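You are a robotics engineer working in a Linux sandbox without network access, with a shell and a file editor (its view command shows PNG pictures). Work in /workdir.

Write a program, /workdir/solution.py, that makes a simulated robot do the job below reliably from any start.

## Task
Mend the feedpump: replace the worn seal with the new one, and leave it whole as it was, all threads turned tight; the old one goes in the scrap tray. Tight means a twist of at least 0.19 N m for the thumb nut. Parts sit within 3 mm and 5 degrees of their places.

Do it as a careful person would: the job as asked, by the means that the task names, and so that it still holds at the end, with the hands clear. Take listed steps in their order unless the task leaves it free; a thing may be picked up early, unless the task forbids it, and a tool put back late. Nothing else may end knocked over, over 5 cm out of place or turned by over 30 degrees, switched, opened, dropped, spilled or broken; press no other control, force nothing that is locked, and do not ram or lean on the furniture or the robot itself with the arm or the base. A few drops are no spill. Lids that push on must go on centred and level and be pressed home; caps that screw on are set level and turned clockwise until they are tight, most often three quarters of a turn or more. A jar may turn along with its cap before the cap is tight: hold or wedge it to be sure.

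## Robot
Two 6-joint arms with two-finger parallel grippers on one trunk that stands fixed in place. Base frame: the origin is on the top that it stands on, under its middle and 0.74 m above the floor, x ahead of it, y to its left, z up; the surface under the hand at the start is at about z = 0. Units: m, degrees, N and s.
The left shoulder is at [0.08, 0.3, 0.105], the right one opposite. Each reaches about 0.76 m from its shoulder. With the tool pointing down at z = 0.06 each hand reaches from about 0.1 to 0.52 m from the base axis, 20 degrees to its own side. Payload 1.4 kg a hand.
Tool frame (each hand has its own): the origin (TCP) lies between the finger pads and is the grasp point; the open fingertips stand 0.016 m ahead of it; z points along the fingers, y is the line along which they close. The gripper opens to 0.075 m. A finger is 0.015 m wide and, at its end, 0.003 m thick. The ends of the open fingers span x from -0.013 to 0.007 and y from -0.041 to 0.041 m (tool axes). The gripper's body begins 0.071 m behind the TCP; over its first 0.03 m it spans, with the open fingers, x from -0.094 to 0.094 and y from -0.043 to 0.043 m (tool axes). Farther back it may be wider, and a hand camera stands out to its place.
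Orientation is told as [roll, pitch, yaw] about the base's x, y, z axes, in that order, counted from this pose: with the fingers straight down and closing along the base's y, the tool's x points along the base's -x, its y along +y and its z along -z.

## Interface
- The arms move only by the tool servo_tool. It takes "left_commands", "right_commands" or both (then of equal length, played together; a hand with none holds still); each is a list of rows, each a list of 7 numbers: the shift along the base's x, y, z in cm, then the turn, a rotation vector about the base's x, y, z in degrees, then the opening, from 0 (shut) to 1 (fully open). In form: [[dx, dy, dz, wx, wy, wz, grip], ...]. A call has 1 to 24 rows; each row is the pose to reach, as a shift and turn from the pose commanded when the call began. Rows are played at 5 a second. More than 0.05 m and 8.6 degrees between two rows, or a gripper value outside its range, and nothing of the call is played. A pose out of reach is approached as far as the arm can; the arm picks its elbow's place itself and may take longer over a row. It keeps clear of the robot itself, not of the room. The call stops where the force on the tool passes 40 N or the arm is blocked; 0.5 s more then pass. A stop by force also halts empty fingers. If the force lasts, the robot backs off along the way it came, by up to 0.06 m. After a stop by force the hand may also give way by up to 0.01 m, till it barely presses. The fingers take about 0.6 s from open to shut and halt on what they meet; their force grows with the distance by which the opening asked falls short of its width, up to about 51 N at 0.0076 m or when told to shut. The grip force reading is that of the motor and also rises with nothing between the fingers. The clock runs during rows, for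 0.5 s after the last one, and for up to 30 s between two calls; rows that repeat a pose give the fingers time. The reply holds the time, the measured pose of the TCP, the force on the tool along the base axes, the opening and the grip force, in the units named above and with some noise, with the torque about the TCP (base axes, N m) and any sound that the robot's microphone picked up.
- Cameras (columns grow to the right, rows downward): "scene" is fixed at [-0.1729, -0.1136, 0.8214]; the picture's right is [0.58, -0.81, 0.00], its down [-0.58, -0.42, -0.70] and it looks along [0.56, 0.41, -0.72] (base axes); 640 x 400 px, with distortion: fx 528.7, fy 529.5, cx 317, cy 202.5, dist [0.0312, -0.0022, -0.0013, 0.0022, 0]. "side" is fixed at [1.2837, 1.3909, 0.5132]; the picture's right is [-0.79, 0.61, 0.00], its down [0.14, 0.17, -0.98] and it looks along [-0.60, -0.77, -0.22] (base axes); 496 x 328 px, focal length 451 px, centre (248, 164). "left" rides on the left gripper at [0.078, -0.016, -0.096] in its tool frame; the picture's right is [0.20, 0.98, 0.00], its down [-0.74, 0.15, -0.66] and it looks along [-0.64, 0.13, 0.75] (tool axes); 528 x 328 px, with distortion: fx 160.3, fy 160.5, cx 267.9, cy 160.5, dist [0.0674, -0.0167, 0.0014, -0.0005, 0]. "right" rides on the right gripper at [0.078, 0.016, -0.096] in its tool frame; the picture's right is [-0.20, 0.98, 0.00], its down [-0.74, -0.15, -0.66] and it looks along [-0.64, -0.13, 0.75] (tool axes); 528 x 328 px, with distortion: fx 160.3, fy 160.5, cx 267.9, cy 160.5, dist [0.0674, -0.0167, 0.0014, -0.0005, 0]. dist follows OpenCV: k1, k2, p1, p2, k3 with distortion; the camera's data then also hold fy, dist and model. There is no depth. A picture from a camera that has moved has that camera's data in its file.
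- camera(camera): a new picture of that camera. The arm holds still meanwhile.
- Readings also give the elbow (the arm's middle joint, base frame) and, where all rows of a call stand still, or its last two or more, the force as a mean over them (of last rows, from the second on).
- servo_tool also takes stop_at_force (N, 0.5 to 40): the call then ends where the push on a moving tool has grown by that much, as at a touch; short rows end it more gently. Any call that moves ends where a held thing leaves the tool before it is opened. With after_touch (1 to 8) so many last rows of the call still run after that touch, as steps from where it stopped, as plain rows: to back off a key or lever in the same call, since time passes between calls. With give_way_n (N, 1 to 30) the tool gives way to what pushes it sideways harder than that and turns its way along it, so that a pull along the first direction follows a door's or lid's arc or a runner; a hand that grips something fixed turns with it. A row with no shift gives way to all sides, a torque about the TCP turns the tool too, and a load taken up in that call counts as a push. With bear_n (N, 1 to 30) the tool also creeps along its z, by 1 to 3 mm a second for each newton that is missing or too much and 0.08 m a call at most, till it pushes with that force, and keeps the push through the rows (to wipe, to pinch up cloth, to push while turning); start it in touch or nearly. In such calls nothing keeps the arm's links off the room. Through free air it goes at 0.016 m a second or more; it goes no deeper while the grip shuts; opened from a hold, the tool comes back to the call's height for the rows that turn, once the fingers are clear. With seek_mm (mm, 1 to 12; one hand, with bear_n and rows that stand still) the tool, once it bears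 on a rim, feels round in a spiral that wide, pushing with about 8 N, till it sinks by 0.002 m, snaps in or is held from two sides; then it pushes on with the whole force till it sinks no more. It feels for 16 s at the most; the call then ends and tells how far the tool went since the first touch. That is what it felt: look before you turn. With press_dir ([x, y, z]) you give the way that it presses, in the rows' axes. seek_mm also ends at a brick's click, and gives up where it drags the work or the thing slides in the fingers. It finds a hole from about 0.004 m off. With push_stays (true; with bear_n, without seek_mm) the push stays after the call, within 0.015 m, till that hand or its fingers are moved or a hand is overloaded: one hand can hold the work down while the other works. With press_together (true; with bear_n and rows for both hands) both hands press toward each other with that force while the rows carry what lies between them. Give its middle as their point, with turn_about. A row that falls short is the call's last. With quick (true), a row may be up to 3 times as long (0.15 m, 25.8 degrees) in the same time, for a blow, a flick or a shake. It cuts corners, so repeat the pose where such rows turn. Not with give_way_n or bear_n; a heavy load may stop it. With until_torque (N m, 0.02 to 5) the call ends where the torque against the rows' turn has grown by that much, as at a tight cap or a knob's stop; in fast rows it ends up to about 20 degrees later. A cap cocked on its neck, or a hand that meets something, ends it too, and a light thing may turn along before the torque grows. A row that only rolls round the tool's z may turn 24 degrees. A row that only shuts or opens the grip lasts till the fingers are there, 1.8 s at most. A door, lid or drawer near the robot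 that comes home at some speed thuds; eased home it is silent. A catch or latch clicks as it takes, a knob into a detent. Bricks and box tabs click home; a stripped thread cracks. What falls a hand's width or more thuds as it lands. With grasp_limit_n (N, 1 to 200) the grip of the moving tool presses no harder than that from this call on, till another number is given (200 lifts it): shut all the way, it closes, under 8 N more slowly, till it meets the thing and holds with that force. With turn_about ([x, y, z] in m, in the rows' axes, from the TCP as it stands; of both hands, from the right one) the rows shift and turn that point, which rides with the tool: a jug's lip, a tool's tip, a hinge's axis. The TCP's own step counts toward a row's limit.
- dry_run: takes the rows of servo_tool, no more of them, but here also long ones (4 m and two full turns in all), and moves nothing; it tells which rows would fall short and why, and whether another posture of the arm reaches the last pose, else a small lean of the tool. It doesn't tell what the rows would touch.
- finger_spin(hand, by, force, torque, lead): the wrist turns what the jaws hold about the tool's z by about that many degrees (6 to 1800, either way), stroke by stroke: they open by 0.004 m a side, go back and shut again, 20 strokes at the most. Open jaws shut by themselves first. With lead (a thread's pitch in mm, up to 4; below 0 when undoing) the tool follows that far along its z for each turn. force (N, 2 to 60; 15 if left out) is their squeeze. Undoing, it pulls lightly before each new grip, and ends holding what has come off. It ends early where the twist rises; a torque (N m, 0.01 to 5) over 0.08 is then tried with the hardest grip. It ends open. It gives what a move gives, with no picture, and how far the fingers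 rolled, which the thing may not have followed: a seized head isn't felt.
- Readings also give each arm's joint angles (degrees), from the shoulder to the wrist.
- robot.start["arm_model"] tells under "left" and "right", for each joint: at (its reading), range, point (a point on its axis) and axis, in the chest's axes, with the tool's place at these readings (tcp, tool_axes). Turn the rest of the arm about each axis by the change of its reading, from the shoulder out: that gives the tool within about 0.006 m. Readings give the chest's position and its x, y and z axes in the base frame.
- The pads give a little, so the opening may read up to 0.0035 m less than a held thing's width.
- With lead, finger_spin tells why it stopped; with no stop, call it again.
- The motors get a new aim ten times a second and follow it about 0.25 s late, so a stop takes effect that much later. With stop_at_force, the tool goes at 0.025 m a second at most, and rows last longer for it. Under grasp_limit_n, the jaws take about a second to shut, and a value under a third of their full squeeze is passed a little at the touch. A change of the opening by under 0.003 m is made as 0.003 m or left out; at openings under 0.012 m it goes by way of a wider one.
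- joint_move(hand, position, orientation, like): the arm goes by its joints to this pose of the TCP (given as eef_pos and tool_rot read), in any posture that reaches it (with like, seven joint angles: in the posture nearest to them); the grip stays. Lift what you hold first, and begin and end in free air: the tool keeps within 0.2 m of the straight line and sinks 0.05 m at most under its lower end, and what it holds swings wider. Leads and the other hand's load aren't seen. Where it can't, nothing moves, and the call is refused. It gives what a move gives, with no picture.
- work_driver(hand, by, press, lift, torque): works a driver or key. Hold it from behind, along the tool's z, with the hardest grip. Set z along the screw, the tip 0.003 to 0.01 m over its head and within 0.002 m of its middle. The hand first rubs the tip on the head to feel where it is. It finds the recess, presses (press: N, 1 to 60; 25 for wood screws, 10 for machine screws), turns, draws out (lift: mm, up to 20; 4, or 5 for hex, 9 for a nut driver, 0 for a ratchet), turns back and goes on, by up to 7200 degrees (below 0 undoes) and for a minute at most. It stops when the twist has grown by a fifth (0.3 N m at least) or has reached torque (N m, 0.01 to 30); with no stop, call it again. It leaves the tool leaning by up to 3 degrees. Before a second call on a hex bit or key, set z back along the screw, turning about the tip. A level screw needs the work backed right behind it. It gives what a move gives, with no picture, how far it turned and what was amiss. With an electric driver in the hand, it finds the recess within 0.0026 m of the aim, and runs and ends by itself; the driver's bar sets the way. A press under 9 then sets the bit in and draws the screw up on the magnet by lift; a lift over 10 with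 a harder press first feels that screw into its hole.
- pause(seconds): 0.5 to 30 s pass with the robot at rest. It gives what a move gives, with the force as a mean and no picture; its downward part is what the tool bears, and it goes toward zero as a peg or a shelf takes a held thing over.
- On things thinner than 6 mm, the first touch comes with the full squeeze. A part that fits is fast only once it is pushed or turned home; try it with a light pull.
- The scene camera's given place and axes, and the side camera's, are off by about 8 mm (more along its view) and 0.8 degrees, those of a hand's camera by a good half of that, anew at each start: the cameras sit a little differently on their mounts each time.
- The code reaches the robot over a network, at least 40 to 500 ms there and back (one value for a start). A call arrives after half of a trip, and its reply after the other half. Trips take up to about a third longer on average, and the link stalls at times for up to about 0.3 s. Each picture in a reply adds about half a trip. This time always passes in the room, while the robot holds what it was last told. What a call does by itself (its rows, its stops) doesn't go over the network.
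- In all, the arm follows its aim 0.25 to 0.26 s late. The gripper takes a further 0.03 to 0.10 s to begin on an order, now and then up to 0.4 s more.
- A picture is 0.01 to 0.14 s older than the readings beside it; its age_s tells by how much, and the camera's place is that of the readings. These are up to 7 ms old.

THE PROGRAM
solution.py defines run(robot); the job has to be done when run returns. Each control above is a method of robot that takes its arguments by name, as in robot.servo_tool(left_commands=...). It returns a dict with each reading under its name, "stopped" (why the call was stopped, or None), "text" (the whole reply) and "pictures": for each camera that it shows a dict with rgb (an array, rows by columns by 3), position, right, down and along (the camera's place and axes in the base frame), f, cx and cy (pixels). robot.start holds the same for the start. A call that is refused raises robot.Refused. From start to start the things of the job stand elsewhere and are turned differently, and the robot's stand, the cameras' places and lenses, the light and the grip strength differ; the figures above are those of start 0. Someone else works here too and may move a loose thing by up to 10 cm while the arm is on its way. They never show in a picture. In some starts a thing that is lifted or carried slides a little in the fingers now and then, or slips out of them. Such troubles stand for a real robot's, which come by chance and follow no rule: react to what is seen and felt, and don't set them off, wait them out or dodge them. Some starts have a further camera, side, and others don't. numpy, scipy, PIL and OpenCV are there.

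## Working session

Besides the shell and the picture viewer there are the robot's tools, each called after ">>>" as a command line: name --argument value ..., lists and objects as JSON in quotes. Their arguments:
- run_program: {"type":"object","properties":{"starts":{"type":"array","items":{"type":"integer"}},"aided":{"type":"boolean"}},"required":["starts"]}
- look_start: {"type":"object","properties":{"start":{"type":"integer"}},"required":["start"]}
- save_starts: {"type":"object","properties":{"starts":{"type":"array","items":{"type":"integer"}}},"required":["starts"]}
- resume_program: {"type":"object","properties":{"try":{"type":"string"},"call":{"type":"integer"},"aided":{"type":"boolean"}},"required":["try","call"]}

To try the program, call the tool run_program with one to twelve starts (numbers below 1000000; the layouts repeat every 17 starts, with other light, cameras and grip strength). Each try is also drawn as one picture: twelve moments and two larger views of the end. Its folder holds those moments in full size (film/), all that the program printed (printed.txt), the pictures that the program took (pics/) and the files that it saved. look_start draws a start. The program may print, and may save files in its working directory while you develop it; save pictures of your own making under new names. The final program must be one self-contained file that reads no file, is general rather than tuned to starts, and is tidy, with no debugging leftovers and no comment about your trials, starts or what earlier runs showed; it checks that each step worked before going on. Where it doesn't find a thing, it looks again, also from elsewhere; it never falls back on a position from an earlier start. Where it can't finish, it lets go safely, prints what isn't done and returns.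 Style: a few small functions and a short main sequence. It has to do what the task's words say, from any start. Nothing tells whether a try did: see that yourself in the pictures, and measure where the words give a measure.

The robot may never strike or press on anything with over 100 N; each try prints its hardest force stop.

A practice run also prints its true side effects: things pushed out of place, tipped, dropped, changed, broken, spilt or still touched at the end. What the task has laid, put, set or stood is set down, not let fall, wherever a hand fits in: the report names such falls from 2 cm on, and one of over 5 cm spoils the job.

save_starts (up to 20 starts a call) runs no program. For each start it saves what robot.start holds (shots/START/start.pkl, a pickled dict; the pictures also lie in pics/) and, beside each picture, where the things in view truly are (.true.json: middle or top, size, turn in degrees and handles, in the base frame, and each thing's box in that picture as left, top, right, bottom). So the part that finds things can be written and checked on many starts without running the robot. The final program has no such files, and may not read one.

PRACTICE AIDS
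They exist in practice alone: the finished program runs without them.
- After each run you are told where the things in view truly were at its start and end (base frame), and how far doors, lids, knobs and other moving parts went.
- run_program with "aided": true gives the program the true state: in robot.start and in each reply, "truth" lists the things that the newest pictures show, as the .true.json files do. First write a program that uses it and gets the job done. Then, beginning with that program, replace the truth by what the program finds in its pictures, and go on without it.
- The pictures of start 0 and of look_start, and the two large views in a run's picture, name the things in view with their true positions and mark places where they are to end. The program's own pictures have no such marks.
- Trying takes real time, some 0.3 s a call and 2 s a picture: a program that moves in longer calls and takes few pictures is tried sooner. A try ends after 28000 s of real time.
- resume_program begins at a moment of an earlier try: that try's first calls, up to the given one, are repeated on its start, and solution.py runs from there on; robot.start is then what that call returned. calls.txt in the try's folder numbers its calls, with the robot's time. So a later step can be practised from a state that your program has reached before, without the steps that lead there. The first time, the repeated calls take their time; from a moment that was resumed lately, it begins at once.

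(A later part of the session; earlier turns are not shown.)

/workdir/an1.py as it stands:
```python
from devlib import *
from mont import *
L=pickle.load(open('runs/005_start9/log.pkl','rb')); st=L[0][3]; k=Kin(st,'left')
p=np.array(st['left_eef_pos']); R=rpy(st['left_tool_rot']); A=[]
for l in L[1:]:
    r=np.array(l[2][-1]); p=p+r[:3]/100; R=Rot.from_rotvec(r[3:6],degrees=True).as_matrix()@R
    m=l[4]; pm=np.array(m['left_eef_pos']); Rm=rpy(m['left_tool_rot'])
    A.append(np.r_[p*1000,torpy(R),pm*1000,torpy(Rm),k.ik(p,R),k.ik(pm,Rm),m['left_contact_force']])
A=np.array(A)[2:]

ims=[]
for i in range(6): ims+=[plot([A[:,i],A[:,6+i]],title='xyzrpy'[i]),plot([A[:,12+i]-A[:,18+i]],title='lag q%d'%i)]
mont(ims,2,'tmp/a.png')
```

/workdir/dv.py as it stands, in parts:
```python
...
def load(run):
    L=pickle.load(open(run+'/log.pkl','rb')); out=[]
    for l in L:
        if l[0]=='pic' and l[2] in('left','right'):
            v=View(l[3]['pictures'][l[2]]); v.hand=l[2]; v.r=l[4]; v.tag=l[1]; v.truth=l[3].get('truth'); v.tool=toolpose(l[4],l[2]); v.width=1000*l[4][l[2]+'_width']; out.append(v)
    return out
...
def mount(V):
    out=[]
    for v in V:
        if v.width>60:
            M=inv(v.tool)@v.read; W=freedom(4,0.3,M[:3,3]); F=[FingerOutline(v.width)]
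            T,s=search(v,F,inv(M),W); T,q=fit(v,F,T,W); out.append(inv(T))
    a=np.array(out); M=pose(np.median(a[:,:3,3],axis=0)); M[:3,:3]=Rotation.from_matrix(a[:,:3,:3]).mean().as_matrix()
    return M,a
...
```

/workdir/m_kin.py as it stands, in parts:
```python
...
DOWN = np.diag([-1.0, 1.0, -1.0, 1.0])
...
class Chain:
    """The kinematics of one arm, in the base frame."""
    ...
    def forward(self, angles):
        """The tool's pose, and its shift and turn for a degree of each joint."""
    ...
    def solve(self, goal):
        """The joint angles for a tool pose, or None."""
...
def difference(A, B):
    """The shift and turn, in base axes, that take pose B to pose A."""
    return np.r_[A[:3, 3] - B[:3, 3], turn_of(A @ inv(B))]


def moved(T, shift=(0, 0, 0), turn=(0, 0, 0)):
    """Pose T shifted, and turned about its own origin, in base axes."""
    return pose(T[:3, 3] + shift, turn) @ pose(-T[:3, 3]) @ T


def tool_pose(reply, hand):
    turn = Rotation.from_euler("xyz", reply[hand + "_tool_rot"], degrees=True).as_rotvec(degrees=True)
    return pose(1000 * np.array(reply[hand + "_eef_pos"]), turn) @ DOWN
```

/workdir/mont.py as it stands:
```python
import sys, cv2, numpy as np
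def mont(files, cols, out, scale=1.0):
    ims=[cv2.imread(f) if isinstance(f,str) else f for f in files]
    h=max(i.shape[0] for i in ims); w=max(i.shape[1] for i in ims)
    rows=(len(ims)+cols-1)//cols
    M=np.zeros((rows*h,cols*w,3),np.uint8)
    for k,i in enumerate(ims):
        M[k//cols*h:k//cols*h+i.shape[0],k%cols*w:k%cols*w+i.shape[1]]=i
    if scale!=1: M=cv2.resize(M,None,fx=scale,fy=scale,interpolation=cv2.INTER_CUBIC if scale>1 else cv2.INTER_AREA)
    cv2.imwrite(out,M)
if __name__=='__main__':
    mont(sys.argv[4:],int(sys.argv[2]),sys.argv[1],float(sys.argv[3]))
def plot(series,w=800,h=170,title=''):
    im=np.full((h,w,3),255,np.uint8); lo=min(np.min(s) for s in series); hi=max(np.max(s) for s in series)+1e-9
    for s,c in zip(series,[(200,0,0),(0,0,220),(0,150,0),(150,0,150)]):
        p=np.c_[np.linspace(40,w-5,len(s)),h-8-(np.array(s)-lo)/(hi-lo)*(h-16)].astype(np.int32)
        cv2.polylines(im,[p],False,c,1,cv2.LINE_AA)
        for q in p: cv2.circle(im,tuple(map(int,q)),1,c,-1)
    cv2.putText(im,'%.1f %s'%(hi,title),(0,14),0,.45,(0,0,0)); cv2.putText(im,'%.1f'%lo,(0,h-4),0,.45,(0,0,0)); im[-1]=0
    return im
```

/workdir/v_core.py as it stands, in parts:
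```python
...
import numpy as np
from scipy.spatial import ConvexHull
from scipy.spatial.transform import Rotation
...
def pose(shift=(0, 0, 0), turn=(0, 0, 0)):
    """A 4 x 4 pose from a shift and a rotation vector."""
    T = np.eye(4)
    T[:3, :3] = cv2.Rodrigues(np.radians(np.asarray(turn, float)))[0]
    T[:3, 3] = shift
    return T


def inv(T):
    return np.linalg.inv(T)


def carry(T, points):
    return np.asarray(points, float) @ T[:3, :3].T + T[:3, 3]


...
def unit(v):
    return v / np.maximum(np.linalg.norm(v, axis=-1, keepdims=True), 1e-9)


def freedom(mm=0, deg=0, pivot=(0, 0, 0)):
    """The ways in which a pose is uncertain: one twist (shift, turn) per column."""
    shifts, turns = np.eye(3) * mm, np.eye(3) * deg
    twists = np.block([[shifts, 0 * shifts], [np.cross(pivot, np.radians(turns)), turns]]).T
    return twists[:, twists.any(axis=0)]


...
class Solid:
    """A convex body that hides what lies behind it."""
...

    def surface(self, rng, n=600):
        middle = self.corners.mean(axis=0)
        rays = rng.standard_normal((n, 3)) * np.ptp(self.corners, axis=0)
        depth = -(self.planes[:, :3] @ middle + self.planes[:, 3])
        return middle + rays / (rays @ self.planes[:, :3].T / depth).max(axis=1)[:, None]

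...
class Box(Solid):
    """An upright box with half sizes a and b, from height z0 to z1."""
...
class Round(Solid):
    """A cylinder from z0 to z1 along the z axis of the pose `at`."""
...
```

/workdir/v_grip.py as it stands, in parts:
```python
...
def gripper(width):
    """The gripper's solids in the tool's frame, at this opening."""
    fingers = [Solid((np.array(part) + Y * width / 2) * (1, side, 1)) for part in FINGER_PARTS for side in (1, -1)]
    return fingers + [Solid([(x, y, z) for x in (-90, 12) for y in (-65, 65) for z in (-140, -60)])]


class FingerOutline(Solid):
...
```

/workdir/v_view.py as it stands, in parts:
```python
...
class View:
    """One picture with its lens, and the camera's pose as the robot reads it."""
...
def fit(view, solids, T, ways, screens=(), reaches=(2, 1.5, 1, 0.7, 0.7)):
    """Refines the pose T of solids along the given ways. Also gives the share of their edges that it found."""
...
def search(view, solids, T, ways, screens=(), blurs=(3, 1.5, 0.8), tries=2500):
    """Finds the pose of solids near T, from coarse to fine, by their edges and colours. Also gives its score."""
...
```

```bash
cd /workdir; cat >> an1.py <<'EOF'
tags=[l[1] for l in L[1:]][2:]
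D=np.array([a[:6]-a[6:12] for a,t in zip(A,tags) if t=='dith']); print(D.round(2)); print(D.std(0))
print(np.array([a[12:18]-a[18:24] for a,t in zip(A,tags) if t=='dith']).round(2))
print('x steps: dq_meas (q1,q2,q3) and lag')
for a,b in zip(A[:28],A[1:29]): print((b[19:22]-a[19:22]).round(2),(b[13:16]-b[19:22]).round(2),b[24:])
EOF
python3 an1.py
```

```text
[[ 0.    0.9   1.    0.14 -0.09  0.08]
 [-0.1   0.8   0.6   0.04 -0.09  0.08]
 [ 0.6   0.7   1.   -0.06 -0.39  0.08]
 [ 0.6   0.6   0.9  -0.06 -0.09  0.08]
 [ 0.1   0.4   0.9  -0.06 -0.09  0.08]
 [ 0.6   0.1   0.5   0.04 -0.19  0.08]
 [ 0.    0.5   1.1  -0.06 -0.19 -0.12]
 [ 0.6   0.7   0.5   0.04 -0.29 -0.02]
 [ 0.    0.6   0.8   0.04 -0.09  0.18]
 [ 0.5   0.7   1.2   0.04 -0.29  0.08]]
[0.2948 0.2145 0.2335 0.064  0.1044 0.0748]
[[-0.1  -0.07 -0.16  0.13  0.13 -0.03]
 [-0.14 -0.09 -0.05  0.04  0.03 -0.06]
 [-0.17 -0.2  -0.06 -0.13 -0.09 -0.1 ]
 [-0.15  0.07 -0.31  0.15 -0.07 -0.07]
 [-0.12 -0.04 -0.17  0.12 -0.07 -0.04]
 [-0.01 -0.04 -0.1  -0.05  0.02  0.07]
 [-0.11 -0.16 -0.1   0.06 -0.07 -0.24]
 [-0.1  -0.12 -0.02 -0.16  0.02 -0.13]
 [-0.12 -0.07 -0.12  0.09  0.03  0.06]
 [-0.12 -0.14 -0.16  0.    0.02 -0.04]]
x steps: dq_meas (q1,q2,q3) and lag
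[ 0.08 -0.03 -0.06] [ 0.2   0.25 -0.48] [-0.6  0.3  0.3]
[ 0.02 -0.   -0.02] [ 0.39 -0.   -0.43] [-1.2 -0.6 -0.4]
[ 0.11  0.   -0.01] [ 0.51 -0.26 -0.38] [-2.2 -0.4 -0.1]
[ 0.19 -0.11  0.03] [ 0.54 -0.41 -0.37] [-3.8 -0.6 -2.5]
[ 0.19 -0.11 -0.08] [ 0.57 -0.56 -0.25] [-2.3 -0.5 -1.5]
[ 0.29 -0.29  0.  ] [ 0.5  -0.53 -0.21] [-1.7 -0.5 -1.7]
[ 0.12 -0.21 -0.02] [ 0.6  -0.58 -0.15] [-1.8 -0.3 -1.2]
[ 0.13 -0.25 -0.08] [ 0.69 -0.59 -0.03] [-2.6 -1.1 -0.8]
[ 0.   -0.02  0.02] [ 0.47 -0.31 -0.1 ] [-0.4 -0.6  0. ]
[ 0.   -0.03  0.02] [ 0.24 -0.02 -0.16] [-0.6 -0.7 -0.3]
[ 0.   -0.02  0.02] [ 0.02  0.27 -0.22] [ 0.8 -0.1  0.2]
[-0.02  0.02 -0.  ] [-0.18  0.5  -0.26] [1.6 0.6 0.1]
[0.02 0.23 0.05] [-0.42  0.53 -0.35] [1.1 0.2 0.7]
[-0.03  0.36 -0.02] [-0.61  0.42 -0.36] [ 2.1 -1.4  0.7]
[0.03 0.03 0.04] [-0.85  0.65 -0.44] [2.6 0.  1.1]
[-0.11  0.3   0.01] [-0.97  0.61 -0.48] [1.8 0.8 1. ]
[-0.37  0.53 -0.16] [-0.81  0.33 -0.36] [2.8 0.  0.8]
[-0.24  0.19  0.05] [-0.79  0.4  -0.45] [ 1.7 -0.7  0. ]
[-0.2   0.18  0.01] [-0.82  0.46 -0.49] [ 2.1 -0.4  2.4]
[-0.29  0.29 -0.  ] [-0.75  0.43 -0.52] [ 2.  -1.   0.7]
[-0.    0.09 -0.09] [-0.53  0.09 -0.4 ] [ 1.8 -0.9  0.8]
[-0.04  0.05 -0.01] [-0.27 -0.22 -0.36] [-0.2 -0.8 -0.6]
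[ 0.07 -0.04  0.07] [-0.12 -0.43 -0.4 ] [-1.9 -1.2 -1.4]
[ 0.04 -0.11 -0.03] [ 0.06 -0.57 -0.33] [-1.3 -1.3 -1.4]
[-0.01 -0.23  0.03] [ 0.29 -0.6  -0.33] [-2.2  0.2 -1.3]
[ 0.09 -0.44 -0.15] [ 0.42 -0.41 -0.14] [0.6 0.4 0.7]
[ 0.16 -0.26  0.09] [ 0.48 -0.41 -0.2 ] [-2.6 -0.6 -1.4]
[ 0.31 -0.18 -0.03] [ 0.39 -0.49 -0.14] [-1.2 -0.9 -1.2]
```

```bash
cd /workdir; sed -i "1s|'v_grip')|'v_grip','m_kin')|" dv.py; cat > an2.py <<'EOF'
from dv import *
from scipy.optimize import least_squares
D=pickle.load(open('tmp/ba2.pkl','rb'))
runs=sorted({d[0] for d in D})
CH={r:Chain(pickle.load(open('shots/%s/start.pkl'%r.split('start')[1],'rb')),[d for d in D if d[0]==r][0][1].hand) for r in runs}
data={r:[] for r in runs}
for i,(r,v,M,P,T) in enumerate(D):
    if i in (23,27) or '0.09, 0.06' in v.tag: continue
    q=CH[r].solve(v.tool); data[r].append((q,v.tool,CH[r].forward(q)[1],P@inv(T)@inv(M),v.read,M))
def res(x,show=False):
    out=[]; g=x[-9:]
    for k,r in enumerate(runs):
        p=x[9*k:9*k+9]; R=[]
        for q,T,J,E,_,M in data[r]:
            E=moved(E,(0,0,0)); c=E[:3,3]
            P0=[d for d in D if d[0]==r][0][3]; E=P0@pose((p[6],p[7],0),(0,0,p[8]))@inv(P0)@E@pose(g[:3],g[3:6])
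            dq=p[:6].copy(); dq[1:4]+=g[6:9]*(-J[2,1:4]/np.array([5,5,1]))
            R.append(difference(E,CH[r].forward(q+dq)[0]@inv(CH[r].forward(q)[0])@T))
        R=np.array(R); out+=[(R/[.6,.6,.6,.2,.2,.2]).ravel(),p/[2,2,2,2,2,2,.4,.4,.2]]
        if show: print(r,p,'\n   rms',R.std(0),R.mean(0))
    return np.concatenate(out+[g/[2,2,2,.3,.3,.3,1,1,1]])
s=least_squares(res,np.zeros(9*len(runs)+9)); res(s.x,True); print(s.x[-9:])
for r in runs: print(np.std([(inv(T)@rd)[:3,3] for q,T,J,E,rd,M in data[r]],axis=0))
EOF
python3 an2.py
```

```text
003_start9 [-0.07  2.13 -1.83  2.5   1.63 -0.51  0.65 -1.04  0.2 ] 
   rms [0.46 1.41 1.12 0.16 0.09 0.21] [ 0.22 -0.05 -0.    0.02  0.03  0.01]
004_start0 [ 1.   -3.29  3.33 -3.37  1.69 -1.09 -0.58  0.44 -0.22] 
   rms [0.46 0.93 0.93 0.11 0.17 0.2 ] [-0.12 -0.02 -0.04 -0.03 -0.04  0.01]
004_start1 [ 0.83 -0.91  0.55 -0.8   0.83 -2.19 -0.32 -0.   -0.35] 
   rms [0.34 0.71 0.22 0.16 0.1  0.2 ] [-0.03 -0.03 -0.   -0.   -0.01  0.  ]
004_start15 [ 0.88 -0.06  0.12 -0.38  0.58 -1.62  0.29 -0.1   0.12] 
   rms [0.47 0.52 0.68 0.16 0.11 0.11] [ 0.01  0.04  0.01 -0.02 -0.01 -0.01]
[-1.31  0.14  0.64  0.1   0.22 -0.05  0.08  0.06  0.19]
[0.62 0.29 0.16]
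[0.73 0.33 0.18]
[0.35 0.44 0.17]
[0.29 0.74 0.09]
```

```bash
cd /workdir
cat > v_pump.py <<'EOF'


# The pump's frame: x along the studs' line, y toward the motor, z up from the bench.
STUDS = (28, -28)
BODY = [Box(84.3, 54.3, 0, 8.2), Box(47.3, 32.8, 8.2, 40, "green"), Box(43.9, 26, 40, 46), Box(38.8, 19.9, 46, 62.4, "tan"),
        Round(16.9, 33, 92.8, pose((0, 0, 28), (-90, 0, 0)))]
HEAD = [Box(38.8, 19.8, 0, 40), Solid([(x, y, z) for x in (-6, 6) for y in (-31, 31) for z in (24, 36)])]
BAR = [Box(38.8, 12.9, 0, 8.7)]
NUT = [Round(13.1, 3.8, 12.9)]
EOF
python3 - <<'EOF'
s=open('v_core.py').read()
s=s.replace('''    def surface(self''','''    def placed(self, T):
        """A copy of the solid at pose T."""
        return Placed(self, T)

    def surface(self''')
s+='''

class Placed(Solid):
    def __init__(self, solid, T):
        super().__init__(carry(T, solid.corners), solid.colour)
        self.solid, self.at = solid, T

    def edges(self, eye):
        edges = self.solid.edges(carry(inv(self.at), eye))
        return np.c_[carry(self.at, edges[:, :3]), edges[:, 3:] @ self.at[:3, :3].T]
'''
open('v_core.py','w').write(s)
EOF
cat > m_arm.py <<'EOF'


class Arm:
    """One arm. It works in true poses: the readings corrected by what its camera has seen of the pump."""

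    def __init__(self, robot, hand):
        self.robot, self.hand, self.chain = robot, hand, Chain(robot.start, hand)
        self.mount = self.given_mount = inv(tool_pose(robot.start, hand)) @ View(robot.start["pictures"][hand]).read
        self.offsets, self.bias, self.opening = np.zeros(6), np.zeros(6), FULL_OPENING
        self.note(robot.start)
        self.aim = self.read

    def note(self, reply):
        self.reply, self.read = reply, tool_pose(reply, self.hand)
        self.width = 1000 * reply[self.hand + "_width"]
        self.force = np.array(reply[self.hand + "_contact_force"])

    def corrected(self, read):
        angles = self.chain.solve(read)
        if angles is not None:
            read = self.chain.forward(angles + self.offsets)[0] @ inv(self.chain.forward(angles)[0]) @ read
        return moved(read, self.bias[:3], self.bias[3:])

    def reading_for(self, true):
        read = true
        for _ in range(3):
            read = moved(read, *difference(true, self.corrected(read)).reshape(2, 3))
        return read

    @property
    def tool(self):
        return self.corrected(self.read)

    def margin(self, true):
        """How many degrees the joints have left at this pose."""
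        angles = self.chain.solve(true)
        if angles is None:
            return -90
        angles = angles - self.offsets
        return min((angles - self.chain.range[:, 0]).min(), (self.chain.range[:, 1] - angles).min())

    def leaned(self, true):
        """The pose, leaned away from the shoulder as far as the wrist needs."""
        axis = np.cross(unit((true[:3, 3] - self.chain.shoulder) * (1, 1, 0)), Z)
        leans = (moved(true, turn=axis * angle) for angle in range(0, 50, 2))
        return next((T for T in leans if self.margin(T) > 2), true)

    def play(self, reads, **options):
        """Runs through these poses, given as readings."""
        for first in range(0, len(reads), 24):
            part = reads[first:first + 24]
            rows = [[*(difference(T, self.aim) * (0.1, 0.1, 0.1, 1, 1, 1)), self.opening / FULL_OPENING] for T in part]
            self.note(self.robot.servo_tool(**{self.hand + "_commands": [[float(v) for v in row] for row in rows]}, **options))
            self.aim = self.read if self.reply["stopped"] else part[-1]
            if self.reply["stopped"]:
                break

    def path(self, goals, pace):
        reads = [self.aim]
        for goal in goals:
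            start = reads[-1]
            step = difference(self.reading_for(goal), start)
            n = int(max(np.linalg.norm(step[:3]) / pace, np.linalg.norm(step[3:]) / 7.5)) + 1
            reads += [moved(start, *(step * k / n).reshape(2, 3)) for k in range(1, n + 1)]
        return reads[1:]

    def move(self, *goals, pace=25, **options):
        self.play(self.path(goals, pace), **options)

    def settle(self, goal, within=0.5, pace=20):
        """Goes to the goal and works the joints' friction off with a small fading shake."""
        for _ in range(3):
            reads = self.path([goal], pace)
            shake = self.chain.forward(self.chain.solve(reads[-1]))[1] @ SHAKE
            self.play(reads + [moved(reads[-1], *(shake * (1 - k / 10) * (-1) ** k).reshape(2, 3)) for k in range(11)])
            self.aim = self.read
            if np.linalg.norm(difference(goal, self.tool) * (1, 1, 1, 1.5, 1.5, 1)) < within + 0.3:
                return True
        return False

    def grip(self, opening, **options):
        self.opening = opening
        self.play([self.aim] * 2, **options)

    def look(self):
        view = View(self.robot.camera(camera=self.hand)["pictures"][self.hand])
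        self.read = view.read @ inv(self.given_mount)
        view.eye = self.tool @ self.mount
        view.screens = [(gripper(self.width), inv(self.mount))]
        return view
EOF
sed -i 's|^FRICTION_LAG.*|FULL_OPENING = 75\nSHAKE = np.array([0.8, 1.3, -1.3, 1.0, 1.0, 0.9])|' m_kin.py
cat > m_cal.py <<'EOF'


class Survey:
    """Where the pump stands and how the arm's joints are off, from all sightings of the pump."""

    def __init__(self, arm, pump):
        self.arm, self.guess, self.pump, self.sightings = arm, pump, pump, []
        self.values = np.zeros(9)

    def add(self, seen):
        """seen: the pump's pose in the camera's frame."""
        chain, read = self.arm.chain, self.arm.read
        angles = chain.solve(read)
        self.sightings.append((angles, inv(chain.forward(angles)[0]) @ read, inv(self.arm.mount @ seen)))

        def misses(values):
            pump = moved(self.guess, (*values[6:8], 0), Z * values[8])
            return np.concatenate([difference(pump @ tool, chain.forward(q + values[:6])[0] @ rest) / (0.8, 0.8, 0.8, 0.2, 0.2, 0.2)
                                   for q, rest, tool in self.sightings[:8] + self.sightings[8:][-12:]] + [values / (1, 2.5, 2.5, 2.5, 2, 2, 20, 20, 5)])
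        self.values = least_squares(misses, self.values, loss="soft_l1", max_nfev=8).x
        self.pump = moved(self.guess, (*self.values[6:8], 0), Z * self.values[8])
        self.arm.offsets, self.arm.bias = self.values[:6], np.zeros(6)
        self.arm.bias = difference(self.pump @ self.sightings[-1][2], self.arm.tool)
EOF
sed -i 's|^from scipy.spatial import ConvexHull|from scipy.optimize import least_squares\nfrom scipy.spatial import ConvexHull|' v_core.py
cat > x_dev.py <<'EOF'


import pickle, os
np.set_printoptions(precision=2, suppress=True, linewidth=200)
LOG=[]; TXT=open('log.txt','w')
def log(*a): print(*a,file=TXT,flush=True)
class Rec:
    def __init__(s,robot): s.robot=robot; s.start=robot.start; s.Refused=robot.Refused; s.n=0; s.truth={}; s.tag=''; s.ctx=None
    def __getattr__(s,name):
        def call(**k):
            r=getattr(s.robot,name)(**k); s.n+=1
            LOG.append((name,s.tag,k,r,s.ctx() if s.ctx else None))
            if 'truth' in r and name=='camera': s.truth=r['truth']
            extra=[l for l in r['text'].split('\n') if not l.startswith(('t:','left_','right_','chest','taken')) and 'joints allow' not in l]
            if extra or r['stopped']: log('   #',s.n,name,r['stopped'],extra)
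            return r
        return call
def show(arm,tag,frame=np.eye(4)):
    T=inv(frame)@arm.tool; h=arm.hand; r=arm.reply
    log(arm.robot.n,tag,'t',r['t'],T[:3,3],Rotation.from_matrix((T@DOWN)[:3,:3]).as_euler('xyz',degrees=True),'F',r[h+'_contact_force'],'T',r[h+'_torque'],'w',round(arm.width,1),r[h+'_finger_force'])
def truth(robot,*names):
    log('   truth',[(t['name'],t['centre'],t['yaw'],t['tilt']) for t in robot.truth if 'centre' in t and (t['name'] in names or not names and t['name'] not in('leaflet','scrap tray','wash block'))])
def dump(): pickle.dump(LOG,open('log2.pkl','wb'))
def save_state(arm,sv,**k): pickle.dump((dict(arm.__dict__,robot=None,chain=arm.chain.__dict__),dict(sv.__dict__,arm=None),k),open('state%d.pkl'%arm.robot.n,'wb'))
def load_state(robot,f):
    a,s,k=pickle.load(open(f,'rb')); arm=Arm.__new__(Arm); arm.__dict__=a; ch=Chain.__new__(Chain); ch.__dict__=a['chain']; arm.chain=ch; arm.robot=robot
    sv=Survey.__new__(Survey); sv.__dict__=s; sv.arm=arm; robot.n=int(f.split('state')[-1][:-4]); return arm,sv,k
def hand_at(P,x,y,z,yaw): return P@pose((x,y,z),(0,0,yaw))@DOWN
def place(solids,T): return [s.placed(T) for s in solids]
def sight(arm,sv,solids,wide=False,screens=()):
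    v=arm.look(); T=inv(v.eye)@sv.pump; sc=v.screens+list(screens); eye=inv(T)[:3,3]
    if wide: T,s=search(v,solids,T,freedom(8,3,eye),sc); W=freedom(4,1.5,eye)
    else:
        W=freedom(1.5,0.4,(inv(sv.pump)@arm.tool)[:3,3]); T,s=search(v,solids,T,W,sc,blurs=(1.5,0.8),tries=800)
    T,q=fit(v,solids,T,W,sc); before=inv(sv.pump)@arm.tool
    if q>0.35: sv.add(T)
    log(arm.robot.n,'  sight q=%.2f'%q,'change',difference(inv(sv.pump)@arm.tool,before),'bias',arm.bias)
    return v
def calibrate_mount(arm):
    v=arm.look(); W=freedom(4,0.3,arm.given_mount[:3,3]); F=[FingerOutline(arm.width)]
    T,s=search(v,F,inv(arm.given_mount),W); T,q=fit(v,F,T,W); arm.mount=inv(T); log('mount',arm.mount[:3,3],q)
WHOLE=BODY+place(HEAD,pose(Z*62.2))+place(BAR,pose(Z*102.1))+place(NUT,pose((28,0,111)))+place(NUT,pose((-28,0,111)))
EOF
cat > exp.py <<'EOF'
def run(robot):
    robot=Rec(robot)
    try: main(robot)
    finally: dump()
def main(robot):
    t=[t for t in robot.start['truth'] if t['name']=='wash block'][0]
    P=pose((t['centre'][0]*1000,t['centre'][1]*1000,0),(0,0,t['yaw']))
    arm=Arm(robot,'left'); sv=Survey(arm,P)
    arm.move(arm.leaned(moved(arm.tool,Z*50))); calibrate_mount(arm)
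    for i,(x,y,z,yaw) in enumerate([(0,0,175,90),(0,0,160,135),(0,0,160,180),(0,-50,160,110)]):
        arm.settle(arm.leaned(hand_at(sv.pump,x,y,z,yaw))); show(arm,'at',sv.pump); sight(arm,sv,WHOLE,wide=i==0)
    log(sv.values)
    arm.opening=40
    for z in (150,131,131):
        arm.settle(hand_at(sv.pump,28,0,z,115)); show(arm,'at',sv.pump); sight(arm,sv,WHOLE)
    save_state(arm,sv)
    for k in range(3):
        arm.note(robot.finger_spin(hand='left',by=-360,force=30,lead=-1.0)); show(arm,'spun',sv.pump)
        sight(arm,sv,WHOLE); truth(robot,'thumb nut')
EOF
cat > build.sh <<'EOF'
cat v_core.py v_view.py v_grip.py v_pump.py m_kin.py m_arm.py m_cal.py x_dev.py exp.py > solution.py; python3 -c "import ast;ast.parse(open('solution.py').read())"
EOF
sh build.sh
```

```text
(no output)
```

>>> run_program --starts '[1]' --aided true

```text
start 1: the program ran to its end; ended at 267 s after 28 calls; force stops 0; side effects: none; picture: runs/007_start1/film.png
truly, at the start (base frame, m): wash block middle [0.322, 0.202, 0.054], turned -135.0 degrees; new seal middle [0.398, 0.379, 0.005], turned -47.0 degrees; pump head middle [0.322, 0.202, 0.082], turned -135.0 degrees; clamp bar middle [0.322, 0.202, 0.107], turned -135.0 degrees; thumb nut middle [0.342, 0.221, 0.117], turned -135.0 degrees; thumb nut middle [0.302, 0.182, 0.117], turned -135.0 degrees; pmp scrap top [0.18, 0.06, 0.004], turned -135.0 degrees; scrap tray middle [0.18, 0.06, 0.013], turned -135.0 degrees; leaflet middle [0.526, -0.042, 0.133], turned -144.0 degrees
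truly, at the end (base frame, m): wash block middle [0.321, 0.202, 0.054], turned -135.0 degrees; new seal middle [0.398, 0.379, 0.005], turned -47.0 degrees; pump head middle [0.321, 0.202, 0.082], turned -136.0 degrees; clamp bar middle [0.322, 0.201, 0.107], turned -134.0 degrees; thumb nut middle [0.342, 0.221, 0.117], turned -134.0 degrees; thumb nut middle [0.302, 0.182, 0.118], turned -34.0 degrees; pmp scrap top [0.18, 0.06, 0.004], turned -135.0 degrees; scrap tray middle [0.18, 0.06, 0.013], turned -135.0 degrees; leaflet middle [0.526, -0.042, 0.133], turned -144.0 degrees
```

```bash
cd /workdir; cat runs/007*/log.txt; ls runs/007*
```

```text
mount [  77.89  -12.21 -100.19] 0.9863786526677635
5 at t 11.6 [ -0.21   0.64 174.2 ] [ 0.9 -1.9 89.7] F [0.2, 0.6, -0.8] T [0.01, -0.01, -0.02] w 74.9 0.0
6   sight q=0.69 change [ 1.19  0.84  1.94  0.66  1.34 -2.81] bias [-0.24  0.12 -0.3  -0.01 -0.09 -0.06]
8 at t 19.4 [  0.16  -0.36 160.33] [ -0.24   0.23 135.04] F [-2.4, 1.1, -2.1] T [0.02, -0.03, 0.0] w 74.9 0.0
9   sight q=0.73 change [-0.16 -0.55 -0.22  0.23  0.24  0.09] bias [-0.15  0.04 -0.02  0.01 -0.17  0.05]
10 at t 23.9 [  0.25   0.31 160.1 ] [  0.33  -0.14 179.91] F [0.6, -0.3, 0.2] T [0.01, 0.03, 0.01] w 74.9 0.1
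11   sight q=0.72 change [ 0.44  0.11 -0.35 -0.14 -0.16  0.02] bias [-0.08 -0.11 -0.21 -0.    0.02  0.04]
13 at t 32.2 [  0.06 -49.46 159.71] [ -0.16   0.11 109.95] F [-0.1, 0.8, 0.1] T [0.04, 0.02, -0.01] w 74.9 0.1
14   sight q=0.70 change [ 0.28 -0.22  0.38  0.31 -0.13  0.12] bias [-0.27 -0.02  0.12 -0.26 -0.08  0.12]
[ 0.11 -0.52  0.12 -0.88  0.98 -1.41  4.46  3.22  1.23]
17 at t 42.0 [ 28.31   0.69 150.77] [ -0.19  -0.24 114.77] F [-0.6, 0.2, 1.2] T [0.01, 0.01, 0.0] w 39.9 0.0
18   sight q=0.68 change [-0.68  0.82 -0.66 -0.11  0.31 -0.15] bias [ 0.5  -0.02 -0.43  0.04 -0.16 -0.03]
19 at t 45.4 [ 27.98   0.18 130.76] [ -0.08   0.02 115.22] F [0.3, 0.7, 0.2] T [0.0, -0.02, 0.0] w 39.9 0.1
20   sight q=0.71 change [ 0.22 -0.17  0.44 -0.01 -0.04  0.02] bias [ 0.15 -0.04  0.01  0.01 -0.1  -0.01]
21 at t 48.8 [ 27.77  -0.24 130.73] [  0.3    0.07 114.84] F [-0.4, -0.2, -0.3] T [0.0, -0.05, -0.01] w 39.9 0.0
22   sight q=0.69 change [ 0.04 -0.17  0.02  0.01  0.05  0.05] bias [ 0.01  0.04  0.03  0.03 -0.11  0.04]
   # 23 finger_spin None ['fingers rolled: -97.0', 'strokes: 4']
23 spun t 129.6 [ 34.89   7.62 125.45] [  -1.76    2.99 -132.08] F [-0.2, -0.2, -0.5] T [-0.07, -0.03, -0.01] w 74.9 0.2
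24   sight q=0.70 change [ 0.75  0.83  0.08 -0.43  0.14 -0.39] bias [ 0.16 -0.8   0.07  0.4   0.09 -0.32]
   truth [('thumb nut', [0.342, 0.221, 0.117], -135.0, 0), ('thumb nut', [0.302, 0.182, 0.118], -57.0, 0)]
   # 25 finger_spin None ['fingers rolled: -1.0', 'strokes: 2']
25 spun t 204.4 [ 40.75  11.42 117.67] [  -1.63    2.66 -141.26] F [2.0, -0.9, -0.3] T [-0.03, 0.0, -0.02] w 74.9 0.1
26   sight q=0.64 change [-0.25 -0.17 -0.26 -0.07 -0.11  0.13] bias [ 0.22 -0.41 -0.13  0.34  0.2  -0.17]
   truth [('thumb nut', [0.342, 0.221, 0.117], -134.0, 0), ('thumb nut', [0.302, 0.182, 0.118], -45.0, 0)]
   # 27 finger_spin None ['fingers rolled: -2.0', 'strokes: 2']
27 spun t 266.9 [ 45.26  14.62 111.79] [  -1.66    4.03 -129.34] F [0.9, -0.5, 0.5] T [-0.06, -0.03, 0.0] w 74.5 0.0
28   sight q=0.67 change [-0.07  0.38  0.26  0.08  0.21 -0.05] bias [ 0.51 -0.46  0.07  0.41 -0.   -0.2 ]
   truth [('thumb nut', [0.342, 0.221, 0.117], -134.0, 0), ('thumb nut', [0.302, 0.182, 0.118], -34.0, 0)]
calls.txt
film
film.png
log.txt
log2.pkl
pics
printed.txt
solution.py
state22.pkl
```

View /workdir/runs/007_start1/film.png

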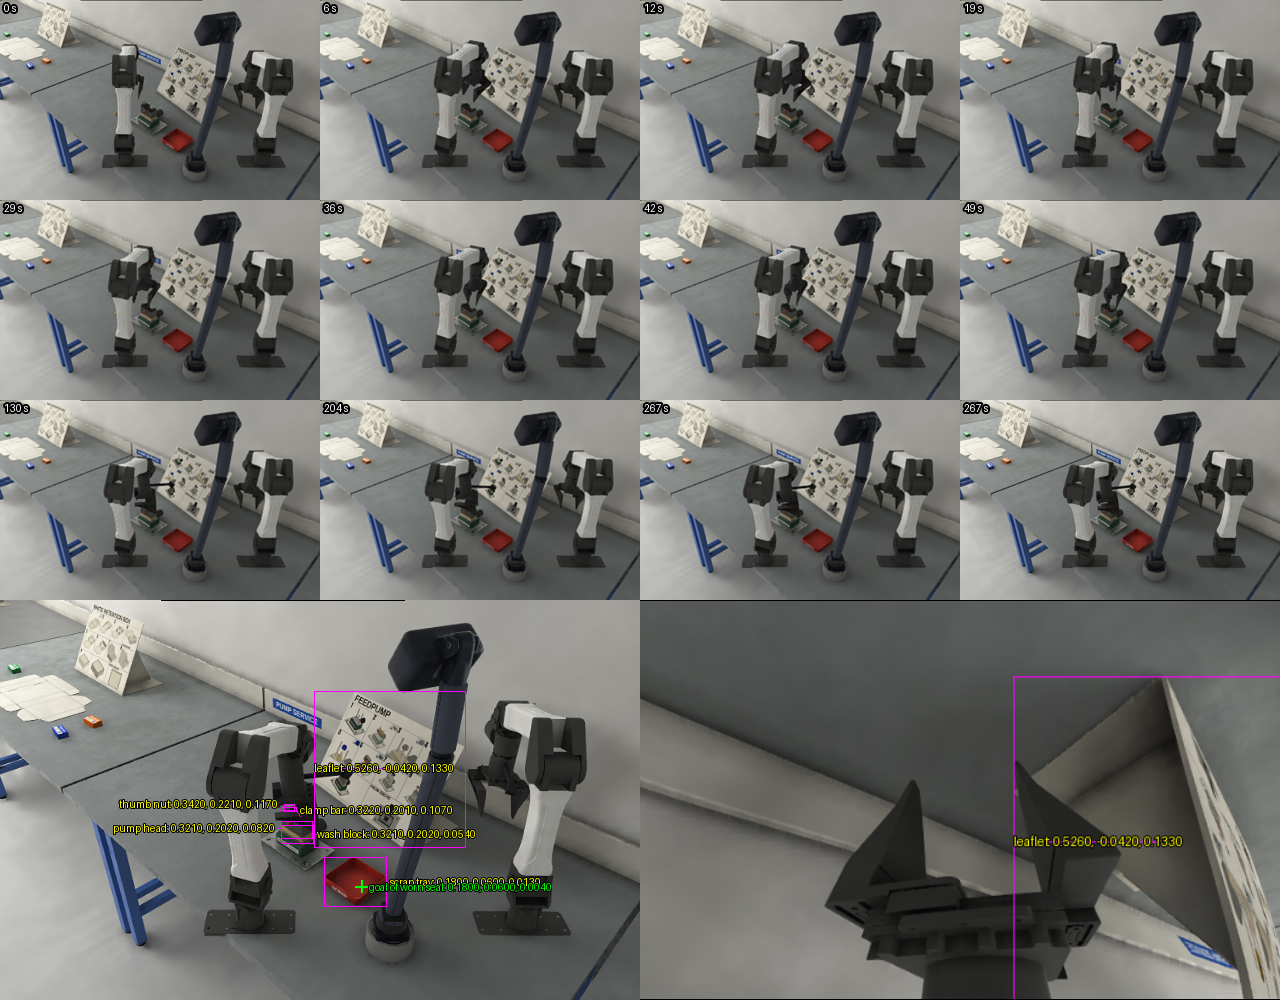

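```bash
cd /workdir; python3 -c "
import pickle
L=pickle.load(open('runs/007_start1/log2.pkl','rb'))
print(L[22][3]['text']); print(L[21][3].keys())"; tail -8 runs/007*/calls.txt
```

```text
t: 129.6
left_eef_pos: [0.3054, 0.1737, 0.1242]
left_tool_rot: [0.1, 3.5, 95.7]
left_contact_force: [-0.2, -0.2, -0.5]
left_mean force: [-0.31, -0.14, -0.34]
left_torque: [-0.07, -0.03, -0.01]
left_width: 0.0749
left_finger_force: 0.2
left_joint angles: [16.8, -4.9, 0.0, 110.2, 73.5, 86.7, 112.5]
left_elbow: [0.057, 0.3011, 0.3681]
right_eef_pos: [0.3078, -0.2952, 0.1264]
right_tool_rot: [0.6, -0.4, -0.1]
right_contact_force: [0.9, -0.7, 0.0]
right_mean force: [0.02, 0.07, 0.14]
right_torque: [0.01, 0.0, -0.01]
right_width: 0.0749
right_finger_force: 0.1
right_joint angles: [0.6, 3.9, 0.0, 100.2, 75.5, 89.4, 0.7]
right_elbow: [0.0979, -0.2999, 0.3681]
chest position: [-0.0001, -0.0002, 0.105]
chest axes: [[1.0, 0.0, 0.0], [0.0, 1.0, 0.0], [0.0, 0.0, 1.0]]
fingers rolled: -97.0
strokes: 4
dict_keys(['stopped', 'text', 'taken', 'truth', 'pictures'])
21 48.8 s servo_tool
22 48.9 s camera
23 129.6 s finger_spin
24 129.7 s camera
25 204.4 s finger_spin
26 204.5 s camera
27 266.9 s finger_spin
28 267.0 s camera
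```

```bash
cd /workdir
cat > exp.py <<'EOF'
def run(robot):
    robot=Rec(robot)
    try: main(robot)
    finally: dump()
def main(robot):
    arm,sv,_=load_state(robot,'/workdir/runs/007_start1/state22.pkl')
    z=131
    for k in range(8):
        arm.opening=38
        arm.settle(hand_at(sv.pump,28,0,z,50)); show(arm,'back',sv.pump)
        arm.grip(0,grasp_limit_n=200 if k==0 else 20); show(arm,'shut',sv.pump)
        arm.move(*[hand_at(sv.pump,28,0,z,a) for a in range(57,191,7)]); show(arm,'turned',sv.pump)
        arm.move(hand_at(sv.pump,28,0,z+8,190),pace=4); show(arm,'pull',sv.pump); up=(inv(sv.pump)@arm.tool)[2,3]-z
        sight(arm,sv,BODY+place(HEAD,pose(Z*62.2))+place(BAR,pose(Z*102.1))); truth(robot,'thumb nut')
        if up>5: break
        arm.move(hand_at(sv.pump,28,0,z,190),pace=4)
        arm.grip(38); arm.move(*[hand_at(sv.pump,28,0,z,a) for a in range(183,50,-7)])
        z+=0.4
    save_state(arm,sv)
EOF
sh build.sh
```

```text
(no output)
```

>>> resume_program --try "007_start1" --call 22 --aided true

```text
start 1: the program ran to its end; ended at 210 s after 69 calls; force stops 0; side effects: none; picture: runs/008_start1/film.png
truly, at the start (base frame, m): wash block middle [0.322, 0.202, 0.054], turned -135.0 degrees; new seal middle [0.398, 0.379, 0.005], turned -47.0 degrees; pump head middle [0.322, 0.202, 0.082], turned -135.0 degrees; clamp bar middle [0.322, 0.202, 0.107], turned -135.0 degrees; thumb nut middle [0.342, 0.221, 0.117], turned -135.0 degrees; thumb nut middle [0.302, 0.182, 0.117], turned -135.0 degrees; pmp scrap top [0.18, 0.06, 0.004], turned -135.0 degrees; scrap tray middle [0.18, 0.06, 0.013], turned -135.0 degrees; leaflet middle [0.526, -0.042, 0.133], turned -144.0 degrees
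truly, at the end (base frame, m): wash block middle [0.322, 0.202, 0.054], turned -135.0 degrees; new seal middle [0.398, 0.379, 0.005], turned -47.0 degrees; pump head middle [0.322, 0.202, 0.082], turned -135.0 degrees; clamp bar middle [0.322, 0.202, 0.107], turned -135.0 degrees; thumb nut middle [0.342, 0.221, 0.117], turned -135.0 degrees; thumb nut middle [0.302, 0.182, 0.121], turned -109.0 degrees; pmp scrap top [0.18, 0.06, 0.004], turned -135.0 degrees; scrap tray middle [0.18, 0.06, 0.013], turned -135.0 degrees; leaflet middle [0.526, -0.042, 0.133], turned -144.0 degrees
```

```bash
cd /workdir; cat runs/008*/log.txt; ls runs/008*
```

```text
24 back t 56.6 [ 27.86   0.28 131.24] [-0.17 -0.05 49.87] F [-0.3, 0.4, -1.0] T [0.01, 0.0, -0.02] w 37.1 0.0
25 shut t 57.8 [ 29.12  -0.59 131.09] [-0.47 -0.07 49.97] F [0.9, -0.5, 0.2] T [0.02, 0.07, -0.02] w 24.5 55.9
26 turned t 62.8 [ 26.45  -0.57 131.04] [   0.64   -0.46 -170.94] F [4.6, -0.8, 2.4] T [0.07, 0.22, -0.06] w 24.1 55.8
27 pull t 63.8 [ 27.14  -1.58 131.32] [   1.03   -0.35 -170.75] F [-3.7, 0.9, -9.5] T [-0.14, -0.14, -0.05] w 24.1 56.0
28   sight q=0.68 change [-0.35  1.19 -0.58 -0.06  0.1  -0.12] bias [ 0.96 -0.5  -0.43  0.12 -0.12 -0.08]
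   truth [('thumb nut', [0.342, 0.221, 0.117], -135.0, 0), ('thumb nut', [0.302, 0.182, 0.118], 6.0, 0)]
32 back t 73.9 [ 28.15  -0.63 131.61] [ 0.07  0.04 50.15] F [-0.7, 1.1, -0.4] T [-0.02, 0.0, -0.01] w 38.1 0.1
33 shut t 76.0 [ 28.22  -0.84 131.61] [ 0.07  0.04 50.15] F [-1.4, 1.5, -0.6] T [-0.02, 0.0, -0.02] w 25.2 16.4
34 turned t 80.7 [ 27.38   0.74 131.33] [   0.98   -0.17 -171.37] F [1.7, 0.1, 0.9] T [-0.11, -0.15, -0.05] w 25.2 17.0
35 pull t 81.7 [ 28.08  -0.13 132.01] [   1.17   -0.06 -171.28] F [-1.3, -0.9, -6.2] T [-0.07, -0.05, -0.04] w 25.2 16.7
36   sight q=0.68 change [ 0.38 -0.05  0.1   0.01  0.1  -0.12] bias [ 0.57 -0.69 -0.25  0.16 -0.18 -0.17]
   truth [('thumb nut', [0.342, 0.221, 0.117], -135.0, 0), ('thumb nut', [0.302, 0.182, 0.118], 144.0, 0)]
40 back t 92.2 [ 27.74   0.69 131.88] [ 0.06  0.08 50.04] F [1.2, -0.7, 0.3] T [0.05, -0.02, -0.02] w 38.1 0.1
41 shut t 94.2 [ 28.92  -0.25 131.73] [-0.24  0.17 50.13] F [-0.2, 0.4, -0.6] T [-0.01, 0.1, 0.02] w 24.8 16.5
42 turned t 99.0 [ 27.2    0.42 131.25] [   0.64   -0.47 -170.98] F [-0.1, 0.4, 0.4] T [-0.11, -0.11, -0.08] w 24.5 16.7
43 pull t 100.0 [ 28.04  -0.31 131.83] [   0.84   -0.36 -170.99] F [-1.6, -0.1, -9.8] T [-0.13, -0.08, -0.05] w 24.5 16.8
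44   sight q=0.65 change [-0.16  0.15 -0.12 -0.   -0.01  0.07] bias [ 0.68 -0.62 -0.29  0.14 -0.15 -0.09]
   truth [('thumb nut', [0.342, 0.221, 0.117], -135.0, 0), ('thumb nut', [0.302, 0.182, 0.119], -79.0, 0)]
48 back t 110.2 [ 27.87  -0.38 131.59] [-0.04 -0.02 49.91] F [0.4, 0.3, -0.1] T [0.02, 0.03, -0.03] w 37.4 0.1
49 shut t 112.1 [ 28.49  -1.02 131.67] [-0.15  0.07 49.91] F [-1.5, 0.5, -0.1] T [0.07, -0.1, -0.04] w 24.8 17.0
50 turned t 116.8 [ 27.83   1.05 131.52] [   1.04   -0.35 -171.11] F [2.5, -0.8, 0.1] T [-0.03, -0.07, -0.08] w 24.8 16.4
51 pull t 118.0 [ 28.16  -0.16 131.91] [   1.34   -0.34 -171.12] F [-1.1, -0.5, -4.3] T [-0.01, -0.09, -0.08] w 24.8 16.8
52   sight q=0.66 change [ 0.1   0.16 -0.22  0.01 -0.   -0.03] bias [ 0.63 -0.74 -0.44  0.12 -0.14 -0.11]
   truth [('thumb nut', [0.342, 0.221, 0.117], -135.0, 0), ('thumb nut', [0.302, 0.182, 0.119], 61.0, 0)]
58 back t 134.4 [ 27.79   0.2  131.92] [ 0.06 -0.13 49.78] F [-0.2, 0.3, -0.2] T [-0.01, -0.02, 0.04] w 38.1 0.0
59 shut t 136.3 [ 28.55  -0.46 132.29] [-0.14 -0.04 49.78] F [1.5, -0.9, -0.2] T [0.0, 0.1, 0.0] w 25.2 16.4
60 turned t 141.0 [ 27.73   0.99 131.99] [   0.74   -0.15 -171.04] F [1.8, 1.4, 0.4] T [-0.14, -0.14, -0.05] w 24.8 15.7
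61 pull t 142.0 [ 27.92  -0.09 132.26] [   1.03   -0.04 -170.85] F [-1.2, -1.0, -4.8] T [-0.13, -0.1, -0.04] w 24.8 16.0
62   sight q=0.65 change [-0.2  -0.11  0.2   0.05 -0.07  0.03] bias [ 0.6  -0.47 -0.2   0.03 -0.11 -0.07]
   truth [('thumb nut', [0.342, 0.221, 0.117], -135.0, 0), ('thumb nut', [0.302, 0.182, 0.119], -162.0, 0)]
66 back t 152.5 [ 27.91  -0.4  133.42] [-0.16  0.06 50.21] F [-0.1, 0.5, -0.4] T [0.04, 0.05, 0.0] w 38.1 0.1
67 shut t 154.5 [ 28.61  -0.84 133.4 ] [-0.26  0.06 50.21] F [1.0, -0.7, 0.6] T [0.03, 0.02, 0.03] w 24.8 16.1
68 turned t 159.2 [ 27.59   0.68 132.7 ] [   0.7    -0.38 -171.01] F [-0.2, -1.2, -1.0] T [0.01, -0.18, -0.1] w 24.8 16.1
69 pull t 160.2 [ 27.99  -0.19 133.18] [   0.9    -0.27 -171.01] F [-3.0, -1.5, -7.6] T [-0.02, -0.18, -0.04] w 24.8 16.6
70   sight q=0.67 change [-0.08  0.06 -0.14  0.07  0.04 -0.04] bias [ 0.62 -0.42 -0.29  0.01 -0.18 -0.11]
   truth [('thumb nut', [0.342, 0.221, 0.117], -135.0, 0), ('thumb nut', [0.302, 0.182, 0.12], -23.0, 0)]
76 back t 176.6 [ 27.76   0.46 134.03] [ 0.11  0.03 50.27] F [-1.0, -0.7, -0.1] T [0.04, 0.0, 0.02] w 37.8 0.0
77 shut t 178.6 [ 29.24   0.08 134.1 ] [-0.09 -0.07 50.07] F [1.1, 0.2, 0.5] T [0.03, 0.06, 0.08] w 25.2 16.1
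78 turned t 183.3 [ 26.45   0.83 133.58] [   0.43   -0.51 -171.14] F [-0.7, -0.6, -0.4] T [0.04, -0.14, -0.02] w 25.2 16.4
79 pull t 184.4 [ 26.99  -0.04 133.56] [   0.73   -0.4  -171.05] F [-0.8, 0.3, -5.5] T [-0.08, -0.12, -0.09] w 25.2 16.8
80   sight q=0.66 change [ 0.06 -0.28  0.39 -0.09 -0.03 -0.01] bias [ 0.33 -0.25  0.09  0.05 -0.08 -0.11]
   truth [('thumb nut', [0.342, 0.221, 0.117], -135.0, 0), ('thumb nut', [0.302, 0.182, 0.12], 115.0, 0)]
84 back t 194.8 [ 28.54  -0.3  133.82] [ 0.03 -0.01 49.86] F [-1.2, 0.1, -0.7] T [0.0, -0.02, 0.01] w 38.1 0.0
85 shut t 196.8 [ 28.81  -0.59 133.79] [-0.17 -0.12 49.95] F [-1.4, 0.1, -0.3] T [0.01, -0.1, 0.01] w 24.8 16.5
86 turned t 201.6 [ 26.36   0.12 133.34] [   0.63   -0.2  -171.16] F [-1.2, 0.4, -1.6] T [-0.09, -0.26, -0.02] w 24.5 16.1
87 pull t 202.6 [ 26.9   -0.75 133.92] [   0.83   -0.19 -171.17] F [-2.6, -0.4, -9.4] T [-0.12, -0.15, -0.03] w 24.5 15.7
88   sight q=0.67 change [-0.06  0.22 -0.3   0.09 -0.01 -0.02] bias [ 0.48 -0.33 -0.18 -0.02 -0.12 -0.11]
   truth [('thumb nut', [0.342, 0.221, 0.117], -135.0, 0), ('thumb nut', [0.302, 0.182, 0.121], -109.0, 0)]
calls.txt
film
film.png
log.txt
log2.pkl
pics
printed.txt
solution.py
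state91.pkl
```

```bash
cd /workdir; python3 - <<'EOF'
s=open('m_arm.py').read()
s=s.replace('''    def play(self, reads, **options):
        """Runs through these poses, given as readings."""
        for first in range(0, len(reads), 24):
            part = reads[first:first + 24]
            rows = [[*(difference(T, self.aim) * (0.1, 0.1, 0.1, 1, 1, 1)), self.opening / FULL_OPENING] for T in part]
''','''    def play(self, reads, openings=None, **options):
        """Runs through these poses, given as readings."""
        openings = openings or [self.opening] * len(reads)
        self.opening = openings[-1]
        for first in range(0, len(reads), 24):
            part = reads[first:first + 24]
            rows = [[*(difference(T, self.aim) * (0.1, 0.1, 0.1, 1, 1, 1)), w / FULL_OPENING] for T, w in zip(part, openings[first:])]
''')
s=s.replace("def path(self, goals, pace):","def path(self, goals, pace, swing=7.5):").replace("/ 7.5))","/ swing))")
open('m_arm.py','w').write(s)
EOF
cat > exp.py <<'EOF'
import time
def run(robot):
    robot=Rec(robot)
    try: main(robot)
    finally: dump()
def main(robot):
    arm,sv,_=load_state(robot,'/workdir/runs/008_start1/state91.pkl')
    z=134.5; A=np.linspace(10,220,10)
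    arm.opening=38; arm.bias*=0.5
    arm.settle(hand_at(sv.pump,28,0,z,A[0]))
    for k in range(16):
        t=time.time()
        R=[arm.reading_for(hand_at(sv.pump,28,0,z+(a-A[0])/360*1.25,a)) for a in A]
        up=moved(R[-1],Z*8)
        arm.play([R[0]]*2+R[1:]+[up],[38]+[22]*11,quick=True,grasp_limit_n=200); show(arm,'pull',sv.pump); rise=(inv(sv.pump)@arm.tool)[2,3]-z
        if k%3==0 or rise>4: sight(arm,sv,BODY+place(HEAD,pose(Z*62.2))+place(BAR,pose(Z*102.1))); truth(robot,'thumb nut')
        if rise>4: break
        z+=0.73
        R=[arm.reading_for(hand_at(sv.pump,28,0,z,a)) for a in A[::-1]]
        arm.play([R[0]]*2+R[1:],[22]+[38]*10,quick=True); show(arm,'back',sv.pump); log('real',time.time()-t)
    save_state(arm,sv)
EOF
sh build.sh
```

```text
(no output)
```

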